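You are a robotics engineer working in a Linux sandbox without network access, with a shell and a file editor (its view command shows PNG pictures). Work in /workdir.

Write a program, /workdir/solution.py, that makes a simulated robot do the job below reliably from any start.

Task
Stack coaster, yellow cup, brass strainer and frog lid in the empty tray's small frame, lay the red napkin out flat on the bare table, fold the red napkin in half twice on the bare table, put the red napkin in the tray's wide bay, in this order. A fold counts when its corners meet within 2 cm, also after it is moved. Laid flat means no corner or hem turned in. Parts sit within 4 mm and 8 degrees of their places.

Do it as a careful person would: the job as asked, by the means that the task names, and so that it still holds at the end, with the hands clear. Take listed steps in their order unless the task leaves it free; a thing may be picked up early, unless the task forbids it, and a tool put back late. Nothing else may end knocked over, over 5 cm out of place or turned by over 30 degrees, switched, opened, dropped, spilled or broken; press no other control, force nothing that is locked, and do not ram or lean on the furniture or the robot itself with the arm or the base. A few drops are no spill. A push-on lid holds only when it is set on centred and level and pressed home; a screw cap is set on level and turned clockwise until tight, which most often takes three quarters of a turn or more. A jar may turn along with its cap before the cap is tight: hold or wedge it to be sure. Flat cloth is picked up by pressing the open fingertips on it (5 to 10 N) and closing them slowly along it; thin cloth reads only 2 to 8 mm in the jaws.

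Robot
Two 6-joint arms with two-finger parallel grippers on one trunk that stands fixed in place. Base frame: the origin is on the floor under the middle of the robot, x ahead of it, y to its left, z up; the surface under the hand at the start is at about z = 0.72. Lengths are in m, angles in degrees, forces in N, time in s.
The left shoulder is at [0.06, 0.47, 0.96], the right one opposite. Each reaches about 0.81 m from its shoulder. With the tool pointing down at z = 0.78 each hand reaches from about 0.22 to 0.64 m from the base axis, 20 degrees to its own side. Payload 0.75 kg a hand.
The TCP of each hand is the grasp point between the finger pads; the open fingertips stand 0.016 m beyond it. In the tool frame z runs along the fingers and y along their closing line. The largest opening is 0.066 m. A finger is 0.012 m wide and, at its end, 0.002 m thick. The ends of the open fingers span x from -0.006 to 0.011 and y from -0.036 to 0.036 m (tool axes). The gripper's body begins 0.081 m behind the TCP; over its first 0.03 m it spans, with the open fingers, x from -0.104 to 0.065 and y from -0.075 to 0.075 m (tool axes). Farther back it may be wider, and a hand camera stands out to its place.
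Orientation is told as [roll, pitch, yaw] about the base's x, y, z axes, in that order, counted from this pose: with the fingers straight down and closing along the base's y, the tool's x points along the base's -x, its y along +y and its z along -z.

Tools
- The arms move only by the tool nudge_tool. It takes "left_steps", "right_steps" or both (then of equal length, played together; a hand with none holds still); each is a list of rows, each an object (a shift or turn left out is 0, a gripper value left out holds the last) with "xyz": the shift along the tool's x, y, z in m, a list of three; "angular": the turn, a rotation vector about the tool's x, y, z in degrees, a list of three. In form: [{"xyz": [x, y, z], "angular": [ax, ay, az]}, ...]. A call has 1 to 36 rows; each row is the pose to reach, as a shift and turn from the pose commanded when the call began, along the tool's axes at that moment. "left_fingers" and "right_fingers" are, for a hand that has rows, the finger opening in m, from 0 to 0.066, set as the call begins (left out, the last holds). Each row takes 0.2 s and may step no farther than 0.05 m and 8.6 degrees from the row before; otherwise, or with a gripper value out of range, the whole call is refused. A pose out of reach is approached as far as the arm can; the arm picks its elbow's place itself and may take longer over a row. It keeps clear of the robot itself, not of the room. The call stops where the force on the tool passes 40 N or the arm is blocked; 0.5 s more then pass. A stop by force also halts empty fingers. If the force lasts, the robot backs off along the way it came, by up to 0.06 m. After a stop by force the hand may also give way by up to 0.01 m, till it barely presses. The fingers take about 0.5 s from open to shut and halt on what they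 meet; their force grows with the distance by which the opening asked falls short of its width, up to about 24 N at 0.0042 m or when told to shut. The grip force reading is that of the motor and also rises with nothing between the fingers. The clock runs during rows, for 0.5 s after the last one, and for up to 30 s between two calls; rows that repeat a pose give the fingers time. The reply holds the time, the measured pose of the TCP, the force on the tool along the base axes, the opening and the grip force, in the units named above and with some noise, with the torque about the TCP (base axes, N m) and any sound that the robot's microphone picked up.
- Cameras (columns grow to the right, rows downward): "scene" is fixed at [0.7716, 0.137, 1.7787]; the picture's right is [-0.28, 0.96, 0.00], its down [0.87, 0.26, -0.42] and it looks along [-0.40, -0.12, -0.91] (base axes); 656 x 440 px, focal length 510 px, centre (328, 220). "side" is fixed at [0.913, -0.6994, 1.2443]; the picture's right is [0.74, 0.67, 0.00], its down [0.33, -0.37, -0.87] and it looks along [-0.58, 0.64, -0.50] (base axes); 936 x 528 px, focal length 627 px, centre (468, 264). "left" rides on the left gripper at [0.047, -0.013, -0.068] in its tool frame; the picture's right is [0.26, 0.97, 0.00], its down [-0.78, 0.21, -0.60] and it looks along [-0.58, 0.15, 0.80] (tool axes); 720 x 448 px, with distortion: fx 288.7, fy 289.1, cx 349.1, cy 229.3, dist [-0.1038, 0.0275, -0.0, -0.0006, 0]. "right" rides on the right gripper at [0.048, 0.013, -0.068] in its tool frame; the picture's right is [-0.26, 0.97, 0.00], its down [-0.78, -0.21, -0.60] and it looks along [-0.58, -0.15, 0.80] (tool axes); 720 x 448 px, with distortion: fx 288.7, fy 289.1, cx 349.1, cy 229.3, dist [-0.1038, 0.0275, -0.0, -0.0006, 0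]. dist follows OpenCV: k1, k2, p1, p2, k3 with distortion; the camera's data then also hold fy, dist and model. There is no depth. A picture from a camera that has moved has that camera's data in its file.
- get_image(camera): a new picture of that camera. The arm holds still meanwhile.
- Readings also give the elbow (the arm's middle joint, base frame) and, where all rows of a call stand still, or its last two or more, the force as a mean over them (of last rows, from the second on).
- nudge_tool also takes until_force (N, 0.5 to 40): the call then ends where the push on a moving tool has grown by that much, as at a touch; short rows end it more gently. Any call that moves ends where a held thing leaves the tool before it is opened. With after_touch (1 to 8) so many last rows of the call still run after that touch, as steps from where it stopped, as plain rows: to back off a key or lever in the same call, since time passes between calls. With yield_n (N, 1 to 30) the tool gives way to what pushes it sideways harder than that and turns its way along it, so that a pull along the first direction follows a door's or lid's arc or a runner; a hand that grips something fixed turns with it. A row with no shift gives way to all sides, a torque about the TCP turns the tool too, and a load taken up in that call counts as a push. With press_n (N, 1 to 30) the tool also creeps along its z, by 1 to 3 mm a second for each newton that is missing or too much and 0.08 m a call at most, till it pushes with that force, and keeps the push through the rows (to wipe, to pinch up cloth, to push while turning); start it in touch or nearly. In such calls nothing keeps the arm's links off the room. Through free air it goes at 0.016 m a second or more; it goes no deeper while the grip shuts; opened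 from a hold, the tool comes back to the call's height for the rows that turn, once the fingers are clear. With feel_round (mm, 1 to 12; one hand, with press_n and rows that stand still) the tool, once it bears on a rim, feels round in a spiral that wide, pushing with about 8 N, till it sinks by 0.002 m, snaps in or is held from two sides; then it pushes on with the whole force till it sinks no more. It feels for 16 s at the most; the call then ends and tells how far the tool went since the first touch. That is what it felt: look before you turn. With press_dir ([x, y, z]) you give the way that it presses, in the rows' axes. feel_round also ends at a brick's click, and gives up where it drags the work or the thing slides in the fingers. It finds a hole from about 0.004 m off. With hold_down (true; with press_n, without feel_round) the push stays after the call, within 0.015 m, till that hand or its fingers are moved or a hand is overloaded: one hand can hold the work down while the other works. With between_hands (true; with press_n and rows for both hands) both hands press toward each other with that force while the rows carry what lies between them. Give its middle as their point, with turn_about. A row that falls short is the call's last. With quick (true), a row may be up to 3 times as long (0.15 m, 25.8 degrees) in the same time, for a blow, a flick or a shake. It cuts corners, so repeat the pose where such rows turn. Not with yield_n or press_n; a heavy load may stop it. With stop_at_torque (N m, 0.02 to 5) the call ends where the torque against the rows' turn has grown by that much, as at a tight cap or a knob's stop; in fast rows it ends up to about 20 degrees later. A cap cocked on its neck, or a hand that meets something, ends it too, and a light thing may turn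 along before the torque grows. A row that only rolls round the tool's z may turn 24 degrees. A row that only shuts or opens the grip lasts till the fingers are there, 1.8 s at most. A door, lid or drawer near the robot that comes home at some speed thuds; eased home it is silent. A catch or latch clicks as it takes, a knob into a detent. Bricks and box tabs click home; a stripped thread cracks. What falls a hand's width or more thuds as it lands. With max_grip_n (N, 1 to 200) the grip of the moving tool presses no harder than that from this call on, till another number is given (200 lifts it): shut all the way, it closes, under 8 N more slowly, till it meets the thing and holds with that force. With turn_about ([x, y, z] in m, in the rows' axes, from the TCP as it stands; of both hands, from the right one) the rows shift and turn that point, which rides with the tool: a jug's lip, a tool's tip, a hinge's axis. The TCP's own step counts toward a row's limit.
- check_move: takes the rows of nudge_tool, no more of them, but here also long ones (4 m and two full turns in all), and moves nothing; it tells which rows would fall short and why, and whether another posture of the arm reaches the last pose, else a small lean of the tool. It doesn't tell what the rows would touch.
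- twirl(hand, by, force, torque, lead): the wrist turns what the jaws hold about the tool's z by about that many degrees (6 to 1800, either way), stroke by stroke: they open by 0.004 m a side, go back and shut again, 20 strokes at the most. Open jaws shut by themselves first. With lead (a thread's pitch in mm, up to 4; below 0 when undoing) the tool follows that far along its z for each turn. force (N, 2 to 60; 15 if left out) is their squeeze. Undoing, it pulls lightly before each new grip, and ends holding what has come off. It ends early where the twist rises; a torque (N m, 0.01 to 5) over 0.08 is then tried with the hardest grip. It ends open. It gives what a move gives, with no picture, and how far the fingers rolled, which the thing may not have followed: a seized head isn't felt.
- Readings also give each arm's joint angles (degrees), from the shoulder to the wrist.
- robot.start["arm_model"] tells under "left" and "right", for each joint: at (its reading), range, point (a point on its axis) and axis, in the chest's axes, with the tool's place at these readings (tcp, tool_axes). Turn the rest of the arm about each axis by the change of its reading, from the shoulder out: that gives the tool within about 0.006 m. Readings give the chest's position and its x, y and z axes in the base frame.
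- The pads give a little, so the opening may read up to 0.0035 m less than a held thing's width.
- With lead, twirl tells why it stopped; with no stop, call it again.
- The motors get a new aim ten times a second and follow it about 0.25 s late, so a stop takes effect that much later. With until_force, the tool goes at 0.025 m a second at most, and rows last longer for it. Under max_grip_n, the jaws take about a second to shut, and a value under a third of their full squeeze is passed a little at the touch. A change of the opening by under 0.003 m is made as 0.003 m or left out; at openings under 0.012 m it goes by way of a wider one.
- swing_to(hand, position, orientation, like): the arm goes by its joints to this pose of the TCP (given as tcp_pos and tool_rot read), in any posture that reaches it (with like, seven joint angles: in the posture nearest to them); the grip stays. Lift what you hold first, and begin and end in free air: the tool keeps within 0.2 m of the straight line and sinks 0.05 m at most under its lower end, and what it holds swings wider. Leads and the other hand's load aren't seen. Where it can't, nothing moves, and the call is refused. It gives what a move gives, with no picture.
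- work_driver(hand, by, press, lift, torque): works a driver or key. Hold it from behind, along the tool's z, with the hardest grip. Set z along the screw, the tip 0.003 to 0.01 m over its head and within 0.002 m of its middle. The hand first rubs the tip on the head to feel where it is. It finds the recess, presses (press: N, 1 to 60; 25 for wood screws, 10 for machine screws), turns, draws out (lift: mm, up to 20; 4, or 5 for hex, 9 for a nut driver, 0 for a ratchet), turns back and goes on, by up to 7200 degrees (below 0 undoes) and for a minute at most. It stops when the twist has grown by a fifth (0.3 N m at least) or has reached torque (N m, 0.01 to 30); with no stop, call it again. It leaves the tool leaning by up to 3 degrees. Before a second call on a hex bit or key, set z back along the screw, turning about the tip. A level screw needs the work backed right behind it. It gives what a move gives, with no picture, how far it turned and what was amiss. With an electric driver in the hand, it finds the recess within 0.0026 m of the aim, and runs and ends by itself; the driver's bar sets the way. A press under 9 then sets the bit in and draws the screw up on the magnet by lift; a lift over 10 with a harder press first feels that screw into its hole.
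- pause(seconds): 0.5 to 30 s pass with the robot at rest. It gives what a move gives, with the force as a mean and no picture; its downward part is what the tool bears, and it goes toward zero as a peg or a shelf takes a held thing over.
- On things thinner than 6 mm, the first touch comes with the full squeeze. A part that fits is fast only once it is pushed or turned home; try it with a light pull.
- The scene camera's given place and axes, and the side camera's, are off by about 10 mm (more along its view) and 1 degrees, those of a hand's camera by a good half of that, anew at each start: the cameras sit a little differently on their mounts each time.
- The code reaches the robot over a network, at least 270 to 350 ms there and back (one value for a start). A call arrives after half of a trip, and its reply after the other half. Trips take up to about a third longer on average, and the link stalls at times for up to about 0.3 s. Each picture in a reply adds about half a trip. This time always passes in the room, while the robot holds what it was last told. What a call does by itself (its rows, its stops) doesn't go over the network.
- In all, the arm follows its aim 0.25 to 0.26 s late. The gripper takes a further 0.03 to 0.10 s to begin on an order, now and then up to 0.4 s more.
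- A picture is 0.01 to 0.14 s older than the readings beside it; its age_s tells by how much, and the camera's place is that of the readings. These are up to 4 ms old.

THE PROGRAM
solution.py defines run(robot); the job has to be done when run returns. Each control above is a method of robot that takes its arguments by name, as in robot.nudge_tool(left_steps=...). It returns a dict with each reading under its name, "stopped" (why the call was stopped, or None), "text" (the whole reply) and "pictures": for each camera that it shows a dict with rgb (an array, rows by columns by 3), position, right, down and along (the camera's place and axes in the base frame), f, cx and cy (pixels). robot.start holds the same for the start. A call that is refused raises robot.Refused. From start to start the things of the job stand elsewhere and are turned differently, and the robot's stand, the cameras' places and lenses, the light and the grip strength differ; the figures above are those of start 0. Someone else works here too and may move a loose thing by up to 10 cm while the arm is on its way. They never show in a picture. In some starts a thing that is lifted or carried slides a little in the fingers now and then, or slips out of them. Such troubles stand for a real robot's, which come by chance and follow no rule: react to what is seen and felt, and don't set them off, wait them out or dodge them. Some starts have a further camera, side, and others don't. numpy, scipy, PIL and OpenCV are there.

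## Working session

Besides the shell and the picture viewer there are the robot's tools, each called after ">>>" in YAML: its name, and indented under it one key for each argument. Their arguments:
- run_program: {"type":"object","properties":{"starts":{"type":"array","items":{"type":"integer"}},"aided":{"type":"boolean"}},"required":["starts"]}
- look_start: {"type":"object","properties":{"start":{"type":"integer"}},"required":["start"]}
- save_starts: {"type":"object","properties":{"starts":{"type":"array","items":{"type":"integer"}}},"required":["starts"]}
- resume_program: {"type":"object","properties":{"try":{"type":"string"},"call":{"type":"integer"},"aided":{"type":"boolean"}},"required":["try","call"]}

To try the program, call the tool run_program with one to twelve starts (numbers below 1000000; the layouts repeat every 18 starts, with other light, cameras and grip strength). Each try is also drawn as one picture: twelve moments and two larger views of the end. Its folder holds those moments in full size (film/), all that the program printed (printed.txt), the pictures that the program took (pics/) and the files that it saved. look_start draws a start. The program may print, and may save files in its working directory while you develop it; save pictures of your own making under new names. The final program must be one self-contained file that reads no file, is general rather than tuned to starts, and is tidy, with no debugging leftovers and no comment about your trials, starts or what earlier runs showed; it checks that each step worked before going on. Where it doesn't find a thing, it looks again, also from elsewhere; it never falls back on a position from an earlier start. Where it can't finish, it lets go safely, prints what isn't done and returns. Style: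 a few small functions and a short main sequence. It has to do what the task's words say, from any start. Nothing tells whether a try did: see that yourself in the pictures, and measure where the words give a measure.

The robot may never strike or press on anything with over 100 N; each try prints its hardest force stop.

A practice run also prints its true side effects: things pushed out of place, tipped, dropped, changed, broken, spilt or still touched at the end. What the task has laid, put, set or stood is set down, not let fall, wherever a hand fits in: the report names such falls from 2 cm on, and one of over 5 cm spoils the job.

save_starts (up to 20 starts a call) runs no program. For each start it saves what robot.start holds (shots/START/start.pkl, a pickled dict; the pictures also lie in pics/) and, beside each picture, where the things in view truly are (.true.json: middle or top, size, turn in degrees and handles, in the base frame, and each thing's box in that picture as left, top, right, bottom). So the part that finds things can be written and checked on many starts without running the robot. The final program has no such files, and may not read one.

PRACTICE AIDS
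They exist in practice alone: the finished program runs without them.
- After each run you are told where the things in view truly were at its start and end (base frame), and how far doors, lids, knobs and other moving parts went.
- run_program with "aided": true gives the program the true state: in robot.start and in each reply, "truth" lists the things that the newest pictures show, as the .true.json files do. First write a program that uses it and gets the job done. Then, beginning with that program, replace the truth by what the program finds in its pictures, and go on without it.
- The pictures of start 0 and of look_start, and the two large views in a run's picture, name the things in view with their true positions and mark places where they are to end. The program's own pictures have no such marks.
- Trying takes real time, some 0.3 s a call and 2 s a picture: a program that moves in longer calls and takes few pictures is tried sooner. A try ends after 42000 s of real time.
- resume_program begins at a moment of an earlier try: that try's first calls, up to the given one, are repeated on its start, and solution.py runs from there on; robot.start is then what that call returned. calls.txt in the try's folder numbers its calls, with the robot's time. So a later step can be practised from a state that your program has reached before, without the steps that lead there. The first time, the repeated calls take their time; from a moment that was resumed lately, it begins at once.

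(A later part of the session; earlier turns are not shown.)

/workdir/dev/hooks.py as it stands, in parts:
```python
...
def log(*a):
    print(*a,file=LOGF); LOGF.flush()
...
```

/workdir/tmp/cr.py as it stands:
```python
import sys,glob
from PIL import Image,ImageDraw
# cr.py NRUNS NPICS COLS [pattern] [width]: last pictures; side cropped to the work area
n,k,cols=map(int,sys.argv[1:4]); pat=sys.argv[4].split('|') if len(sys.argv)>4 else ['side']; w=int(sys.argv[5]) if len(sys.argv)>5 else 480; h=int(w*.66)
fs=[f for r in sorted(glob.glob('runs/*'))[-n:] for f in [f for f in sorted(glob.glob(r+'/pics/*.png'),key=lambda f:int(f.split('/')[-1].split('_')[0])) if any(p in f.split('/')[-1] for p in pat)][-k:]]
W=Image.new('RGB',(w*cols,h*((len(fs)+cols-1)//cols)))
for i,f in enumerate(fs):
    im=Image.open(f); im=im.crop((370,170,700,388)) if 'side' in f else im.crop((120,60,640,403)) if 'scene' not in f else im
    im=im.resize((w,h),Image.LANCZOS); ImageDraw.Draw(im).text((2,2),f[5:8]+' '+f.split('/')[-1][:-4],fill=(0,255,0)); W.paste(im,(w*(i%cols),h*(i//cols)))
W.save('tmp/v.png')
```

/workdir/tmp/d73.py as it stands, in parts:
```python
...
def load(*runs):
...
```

```bash
cd /workdir && for r in runs/13[2-7]*; do echo == $r; grep -E "RES (landed|pinch1|F1|ends|grips)" $r/dev.txt | cut -c1-260; done
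```

```text
== runs/132_start0
RES ends l [-128, 136] [[-131, 137, 1], [137, 140, 5]]
RES ends r [-133, 128] [[-136, -133, 5], [129, -134, 2]]
RES landed [([-1, 0, 1], 'hd-88 t16>-87'), ([2, -1, 3], 'hd-267 t15>92')]
RES pinch1 [0.0024, 0.0022] [[-116, 36], [123, 41], [-119, -24], [121, -17]]
RES F1 T-B left [2, 10, 4] right [7, 11, 4] B [126, 140, 7] [118, -139, 2]
== runs/133_start36
RES ends l [-129, 141] [[-126, 132, 1], [144, 138, 4]]
RES ends r [-135, 123] [[-135, -125, 5], [125, -133, 2]]
RES landed [([0, 1, 1], 'hd-88 t16>-86'), ([-1, 0, 3], 'hd-268 t16>90')]
RES pinch1 [0.0025, 0.0021] [[-117, 37], [124, 44], [-120, -26], [122, -23]]
RES F1 T-B left [15, 14, 2] right [5, 9, 4] B [113, 139, 1] [121, -133, 1]
== runs/134_start42
RES ends l [-131, 144] [[-132, 136, 4], [144, 137, 5]]
RES ends r [-135, 118] [[-136, -134, 7], [118, -138, 6]]
RES landed [([0, 1, 1], 'hd-91 t16>-90'), ([0, 1, 3], 'hd81 t16>80')]
RES pinch1 [0.0023, 0.002] [[-117, 34], [126, 36], [-111, -48], [99, -43]]
RES F1 T-B left [2, 24, 4] right [20, 30, 5] B [127, 120, 2] [97, -159, 2]
== runs/135_start53
RES ends l [-128, 142] [[-128, 129, 1], [142, 138, 6]]
RES ends r [-139, 125] [[-138, -126, 11], [130, -137, 2]]
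RES landed [([-2, 0, 1], 'hd-86 t16>-84'), ([-1, 1, 4], 'hd-270 t15>90')]
RES pinch1 [0.0022, 0.004] [[-116, 35], [123, 41], [-114, -28], [126, -27]]
RES F1 T-B left [2, 11, 8] right [2, 6, 5] B [123, 137, 8] [126, -136, 1]
== runs/136_start38
RES ends l [-131, 141] [[-132, 133, 5], [142, 137, 5]]
RES ends r [-131, 134] [[-133, -130, 11], [134, -136, 5]]
RES landed [([0, -1, 1], 'hd-89 t15>-87'), ([2, 1, 2], 'hd-266 t15>93')]
RES pinch1 [0.0024, 0.0022] [[-120, 34], [122, 39], [-119, -25], [120, -22]]
RES F1 T-B left [9, 7, 5] right [6, 4, 9] B [118, 140, 1] [118, -134, 1]
== runs/137_start0
RES ends 0 3 [[-133, -1], [131, 1]] [[-135, 7, 1], [133, 3, 5]] rim [-4] 123
RES ends 1 2 [[-136, -2], [126, 2]] [[-139, 3, 5], [126, -1, 2]] rim [9] 125
RES grips [15 15] [0, 248]
RES landed [([1, 2, 0], 'hd-87 t16>-85'), ([-1, 0, 3], 'hd-267 t15>91')]
RES pinch1 [0.0022, 0.0019] [[-130, 29], [109, 47], [-118, -31], [121, -12]]
RES F1 T-B left [-19, 4, 16] right [9, 21, 5] B [135, 133, 12] [117, -143, 2]
RES ends 1 0 [[-140, -1], [140, 1]] [] rim [3] 124
RES ends 2 3 [[-144, 0], [144, 0]] [[-142, 0, 2], [-121, 9, 7], [134, 18, 12], [138, -1, 28]] rim [16] 122
RES grips [ 5 30] [0, 106]
RES landed [([1, 0, -1], 'hd0 t5>-4'), ([1, 1, 3], 'hd-0 t30>0')]
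```

```bash
cd /workdir && cat src/d_survey.py src/e_stack.py
```

```text
# ---------------------------------------------------------------- the survey

def park(rig, arms=None):
    """Takes the hands up and out of the scene camera's way."""
    goals = {arm: hand_pose([.16, .22 * side, .97], -70 * side) for arm, side in zip(rig.arms, (1, -1))
             if arm in (arms or rig.arms) and norm(arm.tip - [.16, .22 * side, .97]) > 0.03}
    if goals:
        rig.travel(goals, grip=OPEN)


def find_crate(view):
    """The corner of the tall yellow crate that is nearest to the work, or None."""
    red, yellow, light = np.moveaxis(view.tints - view.mount.wood, -1, 0)
    labels, _ = ndimage.label(ndimage.binary_opening((yellow - 1.5 * red + light.clip(0) / 2 > .4) & (view.clear > 0)))
    sizes = np.bincount(labels[labels > 0], minlength=1)
    if sizes.max() < 1200:
        return None
    pixels = np.argwhere(labels == sizes.argmax())[:, ::-1]
    rim, foot = (np.percentile(view.ground(pixels, height), 0.2, axis=0) for height in (0.31, 0))
    return np.maximum(rim, foot - 0.012)


def find_edge(view):
    """How far ahead the table begins."""
    points = grid([TRAY.place[0] - .17, DISH.place[1] + .13], TRAY.place - [.085, .15, 0], .003)
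    tints = np.median(view.from_above(points)[0], 1) * [3, 3, 1]
    return points[1 + norm(tints[2:] - tints[:-2]).argmax(), 0, 0] + .005


def mark(room, *things):
    """Tells the room where these things stand."""
    for thing in things:
        top = thing.hull[:, 2].max() + (0.025 if thing is LID else 0.002)
        room.put(thing.name, thing.place + UP * top / 2, [*thing.half, top / 2], thing.yaw)


def furnish(room, view, margin):
    """Tells the room where the table's edge, the tray, the dish and the crate are."""
    room.edge = find_edge(view)
    mark(room, TRAY, DISH)
    corner = find_crate(view)
    if corner is not None:
        room.put("crate", at_height(corner + 0.2, 0.155), np.array([.2, .2, .155]) + margin)


def find_parts(view, parts, low, high):
    """Puts each part where it matches best and no other has been found. Returns those found."""
    view, found = copy.copy(view), []
    view.clear = view.clear.copy()
    for part in parts:
        pose, score = part.spot(view, low, high)
        if score > 0.55:
            part.put(pose)
            found.append(part)
            cv2.fillConvexPoly(view.clear, cv2.convexHull(view.project(apply(pose, part.hull)).astype(np.int32)), 0)
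    return found


def first_look(rig):
    """Finds all things roughly in the scene picture."""
    for attempt in range(3):
        view = rig.look()
        missing = []
        for thing, low, high in ((TRAY, [.2, 0], [.65, .6]), (DISH, [.2, -.6], [.75, 0])):
            pose, score = thing.spot(view, low, high, cell=0.004)
            thing.put(pose)
            missing += [thing] * bool(score < 0.45)
        found = find_parts(view, PARTS, [TRAY.place[0] - .14, DISH.place[1] + .13], TRAY.place + [.35, .02, 0])
        missing += [part for part in PARTS if part not in found]
        if not missing:
            return view
    raise Trouble("cannot find the " + ", ".join(thing.name for thing in missing))


def tour(rig):
    """Pictures of the things from both hands, in many postures."""
    near = sorted((part.place for part in PARTS), key=lambda place: norm(place - rig.right.shoulder))
    tray, dish, middle = TRAY.place, DISH.place, (near[0] + near[1]) / 2
    stops = [((tray, 0, 0, .24), (near[0], 30, 35, .2)),
             ((tray, 35, 0, .15), (middle, 70, 40, .14)),
             ((tray - [0, .06, 0], -20, 15, .1), (near[0], 120, 20, .12)),
             ((tray, -70, -10, .17), (dish, 90, 15, .15)),
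             ((near[2], -30, 35, .16), (dish, 0, 0, .2)),
             ((middle, -100, 30, .13), (dish, -45, 15, .11)),
             ((near[0], -30, 15, .11), (dish, 20, -20, .13))]
    views = []
    for stop in stops:
        rig.travel({arm: aimed(*aim) for arm, aim in zip(rig.arms, stop)}, over=0.09)
        views += [rig.look(arm) for arm in rig.arms]
    return views


def fingertips(arm, views):
    """A term that ties a hand's camera to its open fingertips, which are dark in all its pictures."""
    view = views[0]
    light = np.sort([view.rgb.max(2) for view in views], 0)[-2]
    dark = np.argwhere(ndimage.binary_opening(light < 0.6 * np.exp(arm.wood[2]), np.ones((2, 2))))[:, ::-1]
    tips = np.array([[.006, side * (view.width / 2 + .0005), 0] for side in (-1, 1)])

    def pixels(points):
        return view.project(apply(view.hand, points))

    near = [dark[norm(dark - pixel) < 60] for pixel in pixels(tips)]
    if not all(map(len, near)):
        raise Trouble(f"cannot see the {arm.side} fingertips")
    found = [part[np.argmax(part @ way)] for part, way in zip(near, pixels(tips * [1, .97, 1] + UP * .002) - pixels(tips))]
    return lambda: np.repeat(pixels(tips) - found, 25), arm


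def sighting(thing, view):
    """A term that ties a thing to where its colour shows in a picture, or None."""
    if not view.shows(thing.place, 0.55):
        return None
    pose, score = thing.spot(view, thing.place - .06, thing.place + .06, cell=0.004, yaw=thing.yaw)
    pixel = view.project(pose[:3, 3] + UP * thing.height)
    return (lambda: view.project(thing.place + UP * thing.height) - pixel, view.mount, thing) if score > 0.6 else None


def calibrate(rig, views):
    """Finds the errors of the arms and the cameras, together with the places of the things."""
    unknowns = [*rig.arms, rig.stand, *THINGS]
    tips = [fingertips(arm, [view for view in views if view.mount is arm]) for arm in rig.arms]
    adjust(tips, unknowns, 5)
    sightings = [term for view in views for thing in THINGS if (term := sighting(thing, view))]
    for scale in (12, 5, 2, 2):
        adjust(tips + sightings, unknowns, scale)
    for reach in (16, 16, 12, 12, 10, 8, 8, 6, 6, 5, 4, 4, 3, 3):
        edges = [thing.edges(view, reach) for view in views for thing in THINGS if view.shows(thing.place, 0.55)]
        adjust(tips + [term for term, _ in edges], unknowns, max(reach / 4, 0.6), rounds=2)
    return np.mean([share for _, share in edges])


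def survey(rig):
    """Finds all things and calibrates the arms and the cameras on them."""
    for attempt in range(2):
        park(rig)
        scene = first_look(rig)
        furnish(rig.room, scene, 0.035)
        if calibrate(rig, [scene, *tour(rig)]) > 0.45:
            return furnish(rig.room, scene, 0.003)
    raise Trouble("the cameras do not agree on where the things are")


def look_over(rig):
    """A scene picture with the hands out of the way. Finds the tray and the dish again if they have moved."""
    park(rig)
    view = rig.look()
    for thing in (TRAY, DISH):
        pose, score = thing.spot(view, thing.place - .12, thing.place + .12, cell=0.004)
        if score > 0.45 and norm(pose[:3, 3] - thing.place) > .015:
            thing.put(pose)
            thing.fit([view])
            mark(rig.room, thing)
    return view


# ---------------------------------------------------------------- the stack

# Height of the fingertips over a part's foot when it is held, and of its foot over the table in the stack.
GRIP = {COASTER: .0038, CUP: .031, STRAINER: .0235, LID: .0035}
SEAT = {COASTER: .006, CUP: .020, STRAINER: .048, LID: .0735}
# How much of a part's outline shows clearly when it sits in its place.
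CLEARLY = {COASTER: .62, CUP: .65, STRAINER: .55, LID: .5}
NO_WAY = 1e4


def seat(part):
    """The part's pose in the stack."""
    return TRAY.pose @ frame(position=[0, -.094, SEAT[part]])


def grip_pose(part, place, yaw, lean):
    sine = np.sin(np.radians(lean))
    return hand_pose(place + UP * (GRIP[part] + .007 * abs(sine)) + toward(yaw) * .006 * sine, yaw, lean)


def easiest(rig, arm, part, pose, lean, slack):
    """The heading at which the arm grips a part in this pose most easily, and what that costs."""
    outward = heading(pose[:3, 3] - arm.shoulder)
    turns = np.arange(-90, 91, 10) if part.round else np.add.outer([0, 180], [-slack, 0, slack]).ravel()
    yaws = outward + wrap(turns + (0 if part.round else heading(pose[:3, 0]) - outward))
    poses = [shifted(grip_pose(part, pose[:3, 3], yaw, lean), UP * rise) for yaw in yaws for rise in (0, .05)]
    over = rig.room.arm_strain(arm, np.array(poses), OPEN)[1].reshape(len(yaws), -1).max(1)
    costs = 3000 * np.maximum(over + .012, 0) + np.abs(yaws - outward) / 10 + NO_WAY * (over > .003)
    costs += 0 if part.round else 2 * np.abs(wrap(turns, 180))
    return costs.min(), yaws[costs.argmin()]


def plan_grip(rig, part, start, goal):
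    """The cost, arm, lean and headings of the best grip to take a part up and set it down at the goal."""
    plans = []
    for arm in rig.arms:
        for lean in range(-40, 56 if part is CUP else 46, 5):
            (cost, take), (more, put) = easiest(rig, arm, part, start, lean, 9), easiest(rig, arm, part, goal, lean, 0)
            plans.append((cost + more + abs(lean - 5) + 20 * (arm is rig.right), arm, lean, take, put))
    return min(plans, key=lambda plan: plan[0])


def find_again(rig, part):
    """Looks for a part that is not where it was, first with the scene camera, then with the hands'."""
    for arm in (None, *rig.arms):
        if arm:
            rig.travel({arm: aimed(at_height(TRAY.place + [.12, -.2, 0], 0), heading(TRAY.place - arm.shoulder), 20, .25)})
        view = rig.look(arm) if arm else look_over(rig)
        if find_parts(view, [part], DISH.place - [.25, .1, 0], TRAY.place + [.38, .2, 0]):
            stacked = norm((part.place - seat(part)[:3, 3])[:2]) < .03
            part.put(shifted(part.pose, UP * (SEAT[part] if stacked else .007) * (rig.room.top_near(part.place, 0) > TABLE)))
            if part.fit([view]) > 0.3:
                return
        park(rig)
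    raise Trouble(f"cannot find the {part.name}")


def still_there(part, view):
    """Refines a part's place in a picture. False if it is not to be seen near where it was."""
    before = part.pose
    part.put(before, part.LYING / 6)
    return part.fit([view]) > 0.25 and norm(part.place - before[:3, 3]) < 0.012


def holds(arm):
    return 0.046 < arm.width < 0.059


def take(rig, arm, part, yaw, lean):
    """Looks at a part on the way down to it, grips and lifts it. False if it had moved or is not held."""
    for rise in (.1, .02 + part.height):
        pose = shifted(grip_pose(part, part.place, yaw, lean), UP * rise)
        rig.travel({arm: pose if rise < .1 else aimed(pose[:3, 3] - UP * rise, yaw, lean, rise)},
                   over=.13 * (rise == .1), grip=OPEN)
        if not still_there(part, rig.look(arm)):
            return False
    goal = {arm: grip_pose(part, part.place, yaw, lean)}
    if rig.move(lifted(goal, .025), speed=0.07) and rig.lower(goal, within=.002):
        rig.stay([arm], grip=0, max_grip_n=22)
    across = level([0, 0, 0], heading(arm.pose[:3, 1]) - 90)
    centred = part.place + across[:3, 1] * ((arm.tip - part.place) @ across[:3, 1])
    part.in_hand = np.linalg.inv(arm.pose) @ shifted(across, centred)
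    rig.move(lifted(now([arm]), .025), speed=0.06, grip=None if holds(arm) else OPEN)
    return holds(arm)


def in_hand(rig, arm, part):
    """Measures how the part sits in the fingers."""
    part.put(arm.pose @ part.in_hand, part.LOOSE * (1 if part.round else np.array([1, .3, 1, .2, 1, .3])))
    if part.fit([rig.look(arm)], (24, 16, 10, 6, 4, 3)) > 0.25:
        part.in_hand = np.linalg.inv(arm.pose) @ part.pose


def carry(rig, arm, part, end):
    """Takes the held part low over whatever is in its way, to just above the hand's end pose."""
    way = [now([arm]), *fill([now([arm]), {arm: arm.halfway(arm.pose, end)}, {arm: end}], 0.02, 12)]
    feet = [(station[arm] @ part.in_hand)[:3, 3] for station in way]
    tops = [min(rig.room.top_near(foot, part.half.max() + .035), TABLE + .085) for foot in feet]
    rig.steer(*[lifted(station, top + .018 - foot[2]) for station, foot, top in zip(way, feet, tops)],
              give=(0.003, 10, 10, 5), speed=0.12)


def set_down(rig, arm, part, goal, yaw):
    """Carries the held part to its goal and sets it down there. False if it is lost on the way."""
    def hand(rise):
        spin = yaw + 90 - heading((goal @ np.linalg.inv(part.in_hand))[:3, 1])
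        spin = spin if part.round else 180 * round(spin / 180)
        return {arm: shifted(goal @ level([0, 0, 0], spin) @ np.linalg.inv(part.in_hand), UP * rise)}

    carry(rig, arm, part, hand(0)[arm])
    clear = rig.room.top_near(goal[:3, 3], 0) - goal[2, 3]
    for rise in (.024, .012):
        if not holds(arm):
            return False
        rig.move(hand(clear + rise), speed=0.06)
        in_hand(rig, arm, part)
    for attempt in range(3):
        rig.lower(hand(.002 * (part is LID)), min(clear, .003) + .005, .0008, part.in_hand[:3, 3])
        if norm((arm.pose @ part.in_hand - goal)[:2, 3]) < .0014:
            break
    held = holds(arm)
    part.put(arm.pose @ part.in_hand)
    rig.stay([arm], grip=arm.width + .008)
    rig.move(lifted(now([arm]), .02), speed=0.04)
    rig.move(lifted(now([arm]), .03), grip=OPEN)
    return held


def drag(rig, part, goal):
    """Draws a flat part over the table with shut fingertips."""
    arm = rig.left
    touch = unit(at_height(arm.shoulder - part.place, -TABLE)) * .01 + UP * part.hull[:, 2].max()
    outward, places = heading(part.place - arm.shoulder), np.linspace(part.place, goal[:3, 3], 5)
    way, strain = min((rig.ease([{arm: hand_pose(place + touch, outward + side, 30)} for place in places], HELD, 0)
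                       for side in (0, 45, 90)), key=lambda way: max(way[1], .002))
    if strain > Room.MARGIN:
        raise Trouble(f"cannot reach the {part.name}")
    rig.travel({arm: way[0][arm] @ frame(position=[.01, 0, -.07])}, grip=OPEN)
    if still_there(part, rig.look(arm)):
        rig.move(lifted(way[0], .02), lifted(way[0], .003), grip=0, speed=0.04)
        rig.press(arm, 4, 4)
        rig.move(*[lifted(station, arm.tip[2] - way[0][arm][2, 3]) for station in way[1:]], speed=0.04, **arm.pressing(4))
        rig.steer(lifted(now([arm]), .04), speed=0.08)


def bring_nearer(rig, part):
    """Moves a part that no hand can take to the stack to a free spot from which one can."""
    options = []
    for way in range(90, 300, 30):
        for distance in np.arange(.025, .23, .025):
            goal = shifted(part.pose, toward(way) * distance)
            if max(rig.room.top_near(point, .012) for point in apply(goal, part.hull[4::9])) == TABLE:
                cost = plan_grip(rig, part, goal, seat(part))[0] + 200 * distance
                options.append((cost + (plan_grip(rig, part, part.pose, goal)[0] if part.round else 0), goal))
            elif not part.round:
                break
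    cost, goal = min(options, key=lambda option: option[0], default=(NO_WAY, None))
    if cost >= NO_WAY:
        raise Trouble(f"cannot reach the {part.name}")
    if part.round:
        shift(rig, part, goal, *plan_grip(rig, part, part.pose, goal)[1:])
    else:
        drag(rig, part, goal)


def shift(rig, part, goal, arm, lean, taken, put):
    park(rig, [other for other in rig.arms if other is not arm])
    return take(rig, arm, part, taken, lean) and set_down(rig, arm, part, goal, put)


def seated(rig, arm, part, within):
    """Measures a part on the stack from two sides, and tells whether it sits in its place."""
    goal, views = seat(part), []
    outward = heading(goal[:3, 3] - arm.shoulder)
    for side in (-45, 35):
        rig.travel({arm: aimed(goal[:3, 3] + UP * part.height, outward + side, 0, .085)}, over=0)
        views.append(rig.look(arm))
    TRAY.put(TRAY.pose, TRAY.LYING / 4)
    TRAY.fit([view.without(part) for view in views])
    shape, sway = BORE if part is STRAINER else part, .12 if part is CUP else .005
    shape.put(seat(part), np.array([.003, .003, .001, sway, sway, .03]))
    clear = shape.fit(views, (8, 5, 4, 3)) > CLEARLY[part]
    good = clear and norm(shape.error[:2]) < within and norm(shape.error[3:5]) < .056 and abs(shape.error[5]) < .02
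    guesses = [(2 * good, shape.pose)]
    for by in [] if good else [0 * UP] + [toward(way) * far for way in range(0, 360, 60) for far in (.007, .015)]:
        shape.put(shifted(seat(part), by), part.LOOSE * [1, 1, .3, 1, 1, 2])
        guesses.append((shape.fit(views), shape.pose))
    part.put(max(guesses, key=lambda guess: guess[0])[1])
    return good


def stack(rig, part):
    """Puts one part on the stack."""
    mark(rig.room, *PARTS)
    del rig.room.boxes[part.name]
    for attempt in range(8):
        cost, *plan = plan_grip(rig, part, part.pose, seat(part))
        if cost >= NO_WAY:
            bring_nearer(rig, part)
        if cost >= NO_WAY or not shift(rig, part, seat(part), *plan):
            find_again(rig, part)
        elif seated(rig, plan[0], part, .0028 + .0002 * attempt):
            return mark(rig.room, part)
    raise Trouble(f"the {part.name} does not sit in its place")
```

```bash
cd /workdir && python3 -c "
import pickle
S,P=pickle.load(open('runs/137_start0/log.pkl','rb'))
for p in (P[0],P[-1]):
    print([t for t in p[4] if 'napkin' in t['name']])
"; ls runs/137_start0; cat runs/137_start0/printed.txt | head; cat v3.sh r.sh; cat tmp/dry.py
```

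```text
[{'name': 'red napkin', 'centre': [0.411, -0.009, 0.723], 'corners': [[0.551, -0.133, 0.722], [0.543, 0.141, 0.725], [0.276, 0.123, 0.721], [0.286, -0.147, 0.725]], 'top_z': 0.733, 'own_corners': [[0.543, 0.141, 0.725], [0.276, 0.123, 0.721], [0.286, -0.147, 0.725], [0.551, -0.133, 0.722]], 'lies_open': 0.95}]
[{'name': 'red napkin', 'centre': [0.408, 0.037, 0.724], 'corners': [[0.487, 0.096, 0.726], [0.339, 0.099, 0.731], [0.343, -0.03, 0.721], [0.481, -0.02, 0.741]], 'top_z': 0.751, 'own_corners': [[0.475, 0.1, 0.721], [0.477, 0.098, 0.721], [0.487, 0.096, 0.726], [0.456, 0.112, 0.726]], 'lies_open': 0.28}]
calls.txt
dev.txt
film
film.png
log.pkl
pics
printed.txt
solution.py
top1.png
#!/bin/sh
# v3.sh NRUNS NSIDE [grep -v pattern]: RES lines; top view, hand picture at pinch and last side pictures
cd /workdir; date; R=$(ls runs | tail -$1); for r in $R; do echo $r; grep RES runs/$r/dev.txt | grep -v -E "overview|  close|${3:-zzz}"| cut -c5-200; done
python3 - $2 $R <<'P'
import sys,glob
from PIL import Image
k=int(sys.argv[1]); R=sys.argv[2:]; W=Image.new('RGB',(260+380+320*k,260*len(R)))
key=lambda f:int(f.split('/')[-1].split('_')[0])
for i,r in enumerate(R):
    t=sorted(glob.glob(f'runs/{r}/top*.png'))
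    if t: W.paste(Image.open(t[-1]).resize((260,260)),(0,260*i))
    h=sorted(glob.glob(f'runs/{r}/pics/*_left.png')+glob.glob(f'runs/{r}/pics/*_right.png'),key=key)
    if h: W.paste(Image.open(h[-1]).crop((170,60,550,320)),(260,260*i))
    fs=sorted(glob.glob(f'runs/{r}/pics/*_side.png'),key=key)[-k:] if k else []
    for j,f in enumerate(fs): W.paste(Image.open(f).crop((350,130,670,390)),(640+320*j,260*i))
W.save('tmp/v.png')
P
#!/bin/sh
cd /workdir; for r in $(ls -d runs/* | tail -$1); do echo $r; grep -E "^RES|Error|Trouble|blocked|out of reach" $r/dev.txt $r/printed.txt -h | cut -c1-240; done; python3 tmp/cr.py "$@"
import sys,os; sys.path.insert(0,'tmp')
from lib import *
class Dry(Rig):
    def __init__(s,n):
        Rig.__init__(s,Fake(startof(n))); T=truth(n); s.reset()
        for k,th in NAMES.items():
            th.put(level([*T[k]['centre'][:2],TABLE],wrap(T[k]['yaw']+90,90 if th is DISH else 180)))
        mark(s.room,TRAY,DISH); s.room.edge=TRAY.place[0]-.128; s.room.put('crate',at_height(TRAY.place+[.344,.231,0],.155),[.203,.203,.158])
    def reset(s): s.j4=s.j6=s.miss=s.worst=0; s.j5=99
    def stat(s):
        r=f"{s.j4:.0f}/{s.j5:.0f}/{s.j6:.0f}"+(f" MISS{s.miss*1000:.0f}" if s.miss>.002 else '')+(f" S{s.worst*1000:.0f}" if s.worst>.003 else ''); s.reset(); return r
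    def ease(s,*a,**k):
        e,w=Rig.ease(s,*a,**k); s.worst=max(s.worst,w)
        if w>.003 and not k.get('alone') and os.environ.get('V'):
            for i,g in enumerate(e):
                G={**now(s.arms),**g}; P={x:p[None] for x,p in G.items()}; W={x:x.width for x in G}; t=s.room.strain(P,W)[0]
                if t.max()>.003:
                    nb=len(Room.RADII); names=['span','near','bend','roll','wedge']+['table']*(nb-6)+[f'{b}{j}' for b in s.room.boxes for j in range(nb)]
                    names=[x.side[0]+':'+n for x in G for n in names]+[f'arms{j}' for j in range(nb)]
                    print('   ',i,len(e),[(names[j],round(t[j]*1000)) for j in np.argsort(-t)[:3]],[(p[:3,3].round(3).tolist(),round(heading(p[:3,1])-90),round(np.degrees(np.arccos(-p[2,2]))),round(heading(p[:3,2]))) for p in G.values()])
        return e,w
    def move(s,*st,speed=.14,grip=None,**k):
        for g in fill([now(st[0]),*st],.02,4):
            for a,p in g.items():
                a.joints,m=a.solve(p,a.joints); d=np.degrees(a.joints); s.miss=max(s.miss,m); s.j4=max(s.j4,abs(d[3])); s.j5=min(s.j5,d[4]); s.j6=max(s.j6,abs(d[5]))
                if grip is not None: a.width=max(grip,.003)
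        return True
    def stay(s,arms,rows=1,grip=None,**k):
        for a in arms:
            if grip is not None: a.width=.053 if k.get('max_grip_n')==22 else max(grip,.003)
    def look(s,arm=None): return None
def still_there(*a): return True
def in_hand(*a): pass
if __name__=='__main__':
  import lib; lib.still_there=still_there; lib.in_hand=in_hand
  for n in map(int,sys.argv[1:] or range(18)):
    r=Dry(n); o=[]
    try:
        park(r); tour(r); o.append('tour '+r.stat()); mark(r.room,*PARTS)
        for p in PARTS:
            del r.room.boxes[p.name]; c,*plan=plan_grip(r,p,p.pose,seat(p))
            if c>=NO_WAY: o.append(p.name[:3]+' NOWAY'); p.put(seat(p))
            else: shift(r,p,seat(p),*plan); o.append(f"{p.name[:3]} {plan[0].side[0]}{plan[1]},{plan[2]:.0f},{plan[3]:.0f} "+r.stat())
            mark(r.room,p)
        park(r); r.reset()
        class O: middle=DISH.place
        lib.overview=lambda *a:O; draw_out(r,lay_site(r.room)); o.append('draw '+r.stat()+str(r.right.tip[:2].round(2)))
    except Trouble as e: o.append(str(e)+r.stat())
    print(n,' | '.join(o))
```

```bash
cd /workdir && sed -n 1,130p src/c_vision.py; cat tmp/dry2.py
```

```text
# ---------------------------------------------------------------- pictures

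class Stand:
    """The scene camera's mount: its shift and turn from the given place."""

    SPREAD = np.array([.015] * 3 + [.025] * 3)
    side = "scene"

    def __init__(self):
        self.error, self.wood = np.zeros(6), None


class View:
    """One picture, and the way between its pixels and the base frame."""

    def __init__(self, picture, mount, others=()):
        self.rgb, self.mount = np.asarray(picture["rgb"]), mount
        axes = np.array([picture["right"], picture["down"], picture["along"]]).T
        self.given = frame(Rotation.from_matrix(axes).as_matrix(), picture["position"])
        self.lens = np.array([[picture["f"], 0, picture["cx"]],
                              [0, picture.get("fy", picture["f"]), picture["cy"]], [0, 0, 1.0]])
        self.warp = np.array(picture.get("dist", np.zeros(5)), float)
        self.clear = np.ones(self.rgb.shape[:2], np.float32)
        if isinstance(mount, Arm):
            self.joints, self.width = mount.joints, mount.width
            self.given = np.linalg.inv(mount.read) @ self.given
        self.known = None
        self.mask_arms(others)
        soft = cv2.GaussianBlur(self.rgb.astype(np.float32), (0, 0), 0.7)
        logs = np.log(soft + 8)
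        self.warmth = (soft[..., 0] - soft[..., 2]) / (soft.sum(2) + 10)
        self.tints = np.dstack([logs[..., 0] - logs[..., 1], logs[..., 1] - logs[..., 2], np.log(soft.mean(2) + 8)])
        if mount.wood is None:
            tints, seen = self.from_above(grid([.36, -.4], [.7, .3], .005), wood=0)
            bright = tints[seen][tints[seen][:, 2] > np.percentile(tints[seen][:, 2], 40)]
            mount.wood = np.median(bright, 0)

    def poses(self):
        """The poses of the hand, if any, and of the camera, with the mount's errors as now known."""
        error = self.mount.error
        if self.known is None or (self.known[0] != error).any():
            hand = self.mount.true_pose(self.joints, error) if isinstance(self.mount, Arm) else np.eye(4)
            self.known = error.copy(), hand, hand @ nudged(self.given, error[-6:])
        return self.known[1:]

    hand = property(lambda self: self.poses()[0])
    pose = property(lambda self: self.poses()[1])

    def shows(self, point, within=9.0):
        """Whether a point falls on the picture; for a hand's camera, also whether it is this near."""
        near = norm(point - self.pose[:3, 3]) < within or isinstance(self.mount, Stand)
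        return near and bool(np.all(np.abs(self.project(point) / self.clear.shape[::-1] - 0.5) < 0.55))

    def mask_arms(self, others):
        """Marks the pixels that the camera's own fingers or the other arms may cover."""
        eye = self.pose[:3, 3]
        if isinstance(self.mount, Arm):
            for side in (-1, 1):
                outline = [(x, side * (self.width / 2 + y), -back) for back, x0, x1, y1 in FINGER
                           for x in (x0, x1) for y in (-.002, y1)]
                pixels = self.project(apply(self.hand, outline)).astype(np.int32)
                cv2.fillConvexPoly(self.clear, cv2.convexHull(pixels), 0)
        for arm in others:
            for ball, radius in zip(*arm.outline()):
                if (ball - eye) @ self.pose[:3, 2] > 0.5 * norm(ball - eye):
                    size = self.lens[0, 0] * (radius + 0.003) / ((ball - eye) @ self.pose[:3, 2])
                    cv2.circle(self.clear, self.project(ball).astype(int).tolist(), int(size), 0, -1)

    def without(self, *things):
        """The same picture with these things masked."""
        view = copy.copy(self)
        view.clear = self.clear.copy()
        for thing in things:
            pixels = self.project(apply(thing.pose, thing.hull * [1.1, 1.1, 1])).astype(np.int32)
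            cv2.fillConvexPoly(view.clear, cv2.convexHull(pixels), 0)
        return view

    def project(self, points):
        """Pixels of points; those far outside the field of view stay far outside."""
        seen = (np.asarray(points) - self.pose[:3, 3]) @ self.pose[:3, :3]
        depth = np.maximum(seen[..., 2], 1e-3)
        x, y = seen[..., 0] / depth, seen[..., 1] / depth
        k1, k2, p1, p2, k3 = self.warp
        r = np.minimum(x * x + y * y, 4)
        gain = 1 + r * (k1 + r * (k2 + r * k3))
        u = x * gain + 2 * p1 * x * y + p2 * (r + 2 * x * x)
        v = y * gain + 2 * p2 * x * y + p1 * (r + 2 * y * y)
        return np.stack([u, v], -1) * self.lens[[0, 1], [0, 1]] + self.lens[:2, 2]

    def rays(self, pixels):
        pixels = np.asarray(pixels, float).reshape(-1, 1, 2)
        flat = cv2.undistortPointsIter(pixels, self.lens, self.warp, None, None, (3, 30, 1e-9))[:, 0]
        return unit(np.c_[flat, np.ones(len(flat))] @ self.pose[:3, :3].T)

    def ground(self, pixels, height=0.0):
        """Where the pixels' rays meet a level plane this high over the table."""
        rays, eye = self.rays(pixels), self.pose[:3, 3]
        return eye + rays * ((TABLE + height - eye[2]) / np.minimum(rays[:, 2], -1e-3))[:, None]

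    def from_above(self, points, wood=None):
        """The tints at a grid of points, less those of the table's wood, and which points are in sight.

        Tints are the logs of red over green, of green over blue and of the brightness.
        """
        pixels = self.project(points)
        return sample(self.tints, pixels) - (self.mount.wood if wood is None else wood), sample(self.clear, pixels) > .99


# A finger's outline: distance from its tip, extent along the tool's x, thickness.
FINGER = ((-.002, -.008, .008, .004), (.02, -.011, .013, .014), (.045, -.018, .018, .03), (.07, -.024, .021, .035))


def sample(image, pixels):
    pixels = np.clip(pixels, -9, 9999).astype(np.float32)
    return cv2.remap(image, pixels[..., 0], pixels[..., 1], cv2.INTER_LINEAR)


def grid(low, high, cell, height=0.0):
    x, y = np.meshgrid(np.arange(low[0], high[0], cell), np.arange(low[1], high[1], cell), indexing="ij")
    return np.dstack([x, y, np.full(x.shape, TABLE + height)])


def adjust(terms, unknowns, scale, rounds=3):
    """Robust least squares on the errors of the unknowns. A term is a function and what it depends on."""
    slots = [(holder, k) for holder in unknowns for k in np.flatnonzero(holder.SPREAD)]
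    spread = np.array([holder.SPREAD[k] for holder, k in slots])
    for _ in range(rounds):
        normal, slope = np.eye(len(slots)), np.array([holder.error[k] for holder, k in slots]) / spread
import sys; sys.path.insert(0,'tmp')
from dry import *
import lib
lib.HAS={}; lib.mm=lambda v:v; lib.save=lambda *a,**k:None
def close_ups(rig,corners,width):
    rig.travel({arm: aimed(at_height(tip, 0), yaw, -5, .08) for arm, (tip, yaw) in corners.items()}, over=.1, grip=width); return corners
lib.close_ups=close_ups; lib.lower_corners=lambda rig,g,w:np.array(g)
class FO:
    def __init__(s,view,mid,half,h=0): s.rim=s.pts(mid); s.real=np.ones(len(s.rim),bool); s.area=.01
lib.Outline=FO
def rect(o,a,b):
    t=np.linspace(0,1,250)[:,None]; return np.vstack([o+a*t,o+a+b*t,o+b+a*t,o+b*t])
for n in map(int,sys.argv[1:] or range(18)):
    r=Dry(n); o=[]
    def step(name,f,*a):
        try: v=f(r,*a); o.append(name+' '+r.stat()); return v
        except Trouble as e: o.append(name+' !!'+str(e)[:12]+r.stat()); raise
    try:
        for p in PARTS: p.put(seat(p))
        mark(r.room,*PARTS); park(r); site=lay_site(r.room); C=np.array([site+[-.012,.134,0],site+[-.012,-.134,0]])
        pinch_corners(r,{r.left:(C[0],-45),r.right:(C[1],45)}); r.reset()
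        step('spread',spread,site); let_go(r,r.arms); park(r); r.reset()
        st=plan_strip(r); r.reset(); lib.plan_strip=lambda r:st; O,Cr=st.arms(r); o.append(f"[{st.origin[0]:.2f},{st.origin[1]:.2f},{st.yaw:.0f},{st.side}]"+str([int(1000*norm((st.at(*p)-a.shoulder)[:2])) for a,*p in ((O,.255,-.15),(O,.255,-.014),(O,.134,.08),(Cr,.014,.055),(Cr,.014,-.014),(Cr,.134,-.226))])); st=step('f1',fold_once,C)
        FO.pts=lambda s,m:rect(st.origin,st.along*SIDE,-st.across*.13)
        sd=step('see',long_side,st,-1,SIDE/2); step('iron',press_crease,st,rim_points(st,sd,SIDE/2,.08))
        sd=[step('mid',middle_of,st,k) for k in (-1,1)][::-1]; g=step('f2',fold_again,st,sd)
        FO.pts=lambda s,m:rect(g,np.array([-.13,0,0]),np.array([0,-.13*st.side,0]))
        step('gather',gather,g,45*st.side); step('stow',stow,g,45*st.side)
    except Trouble as e: pass
    print(n,' | '.join(o))
```

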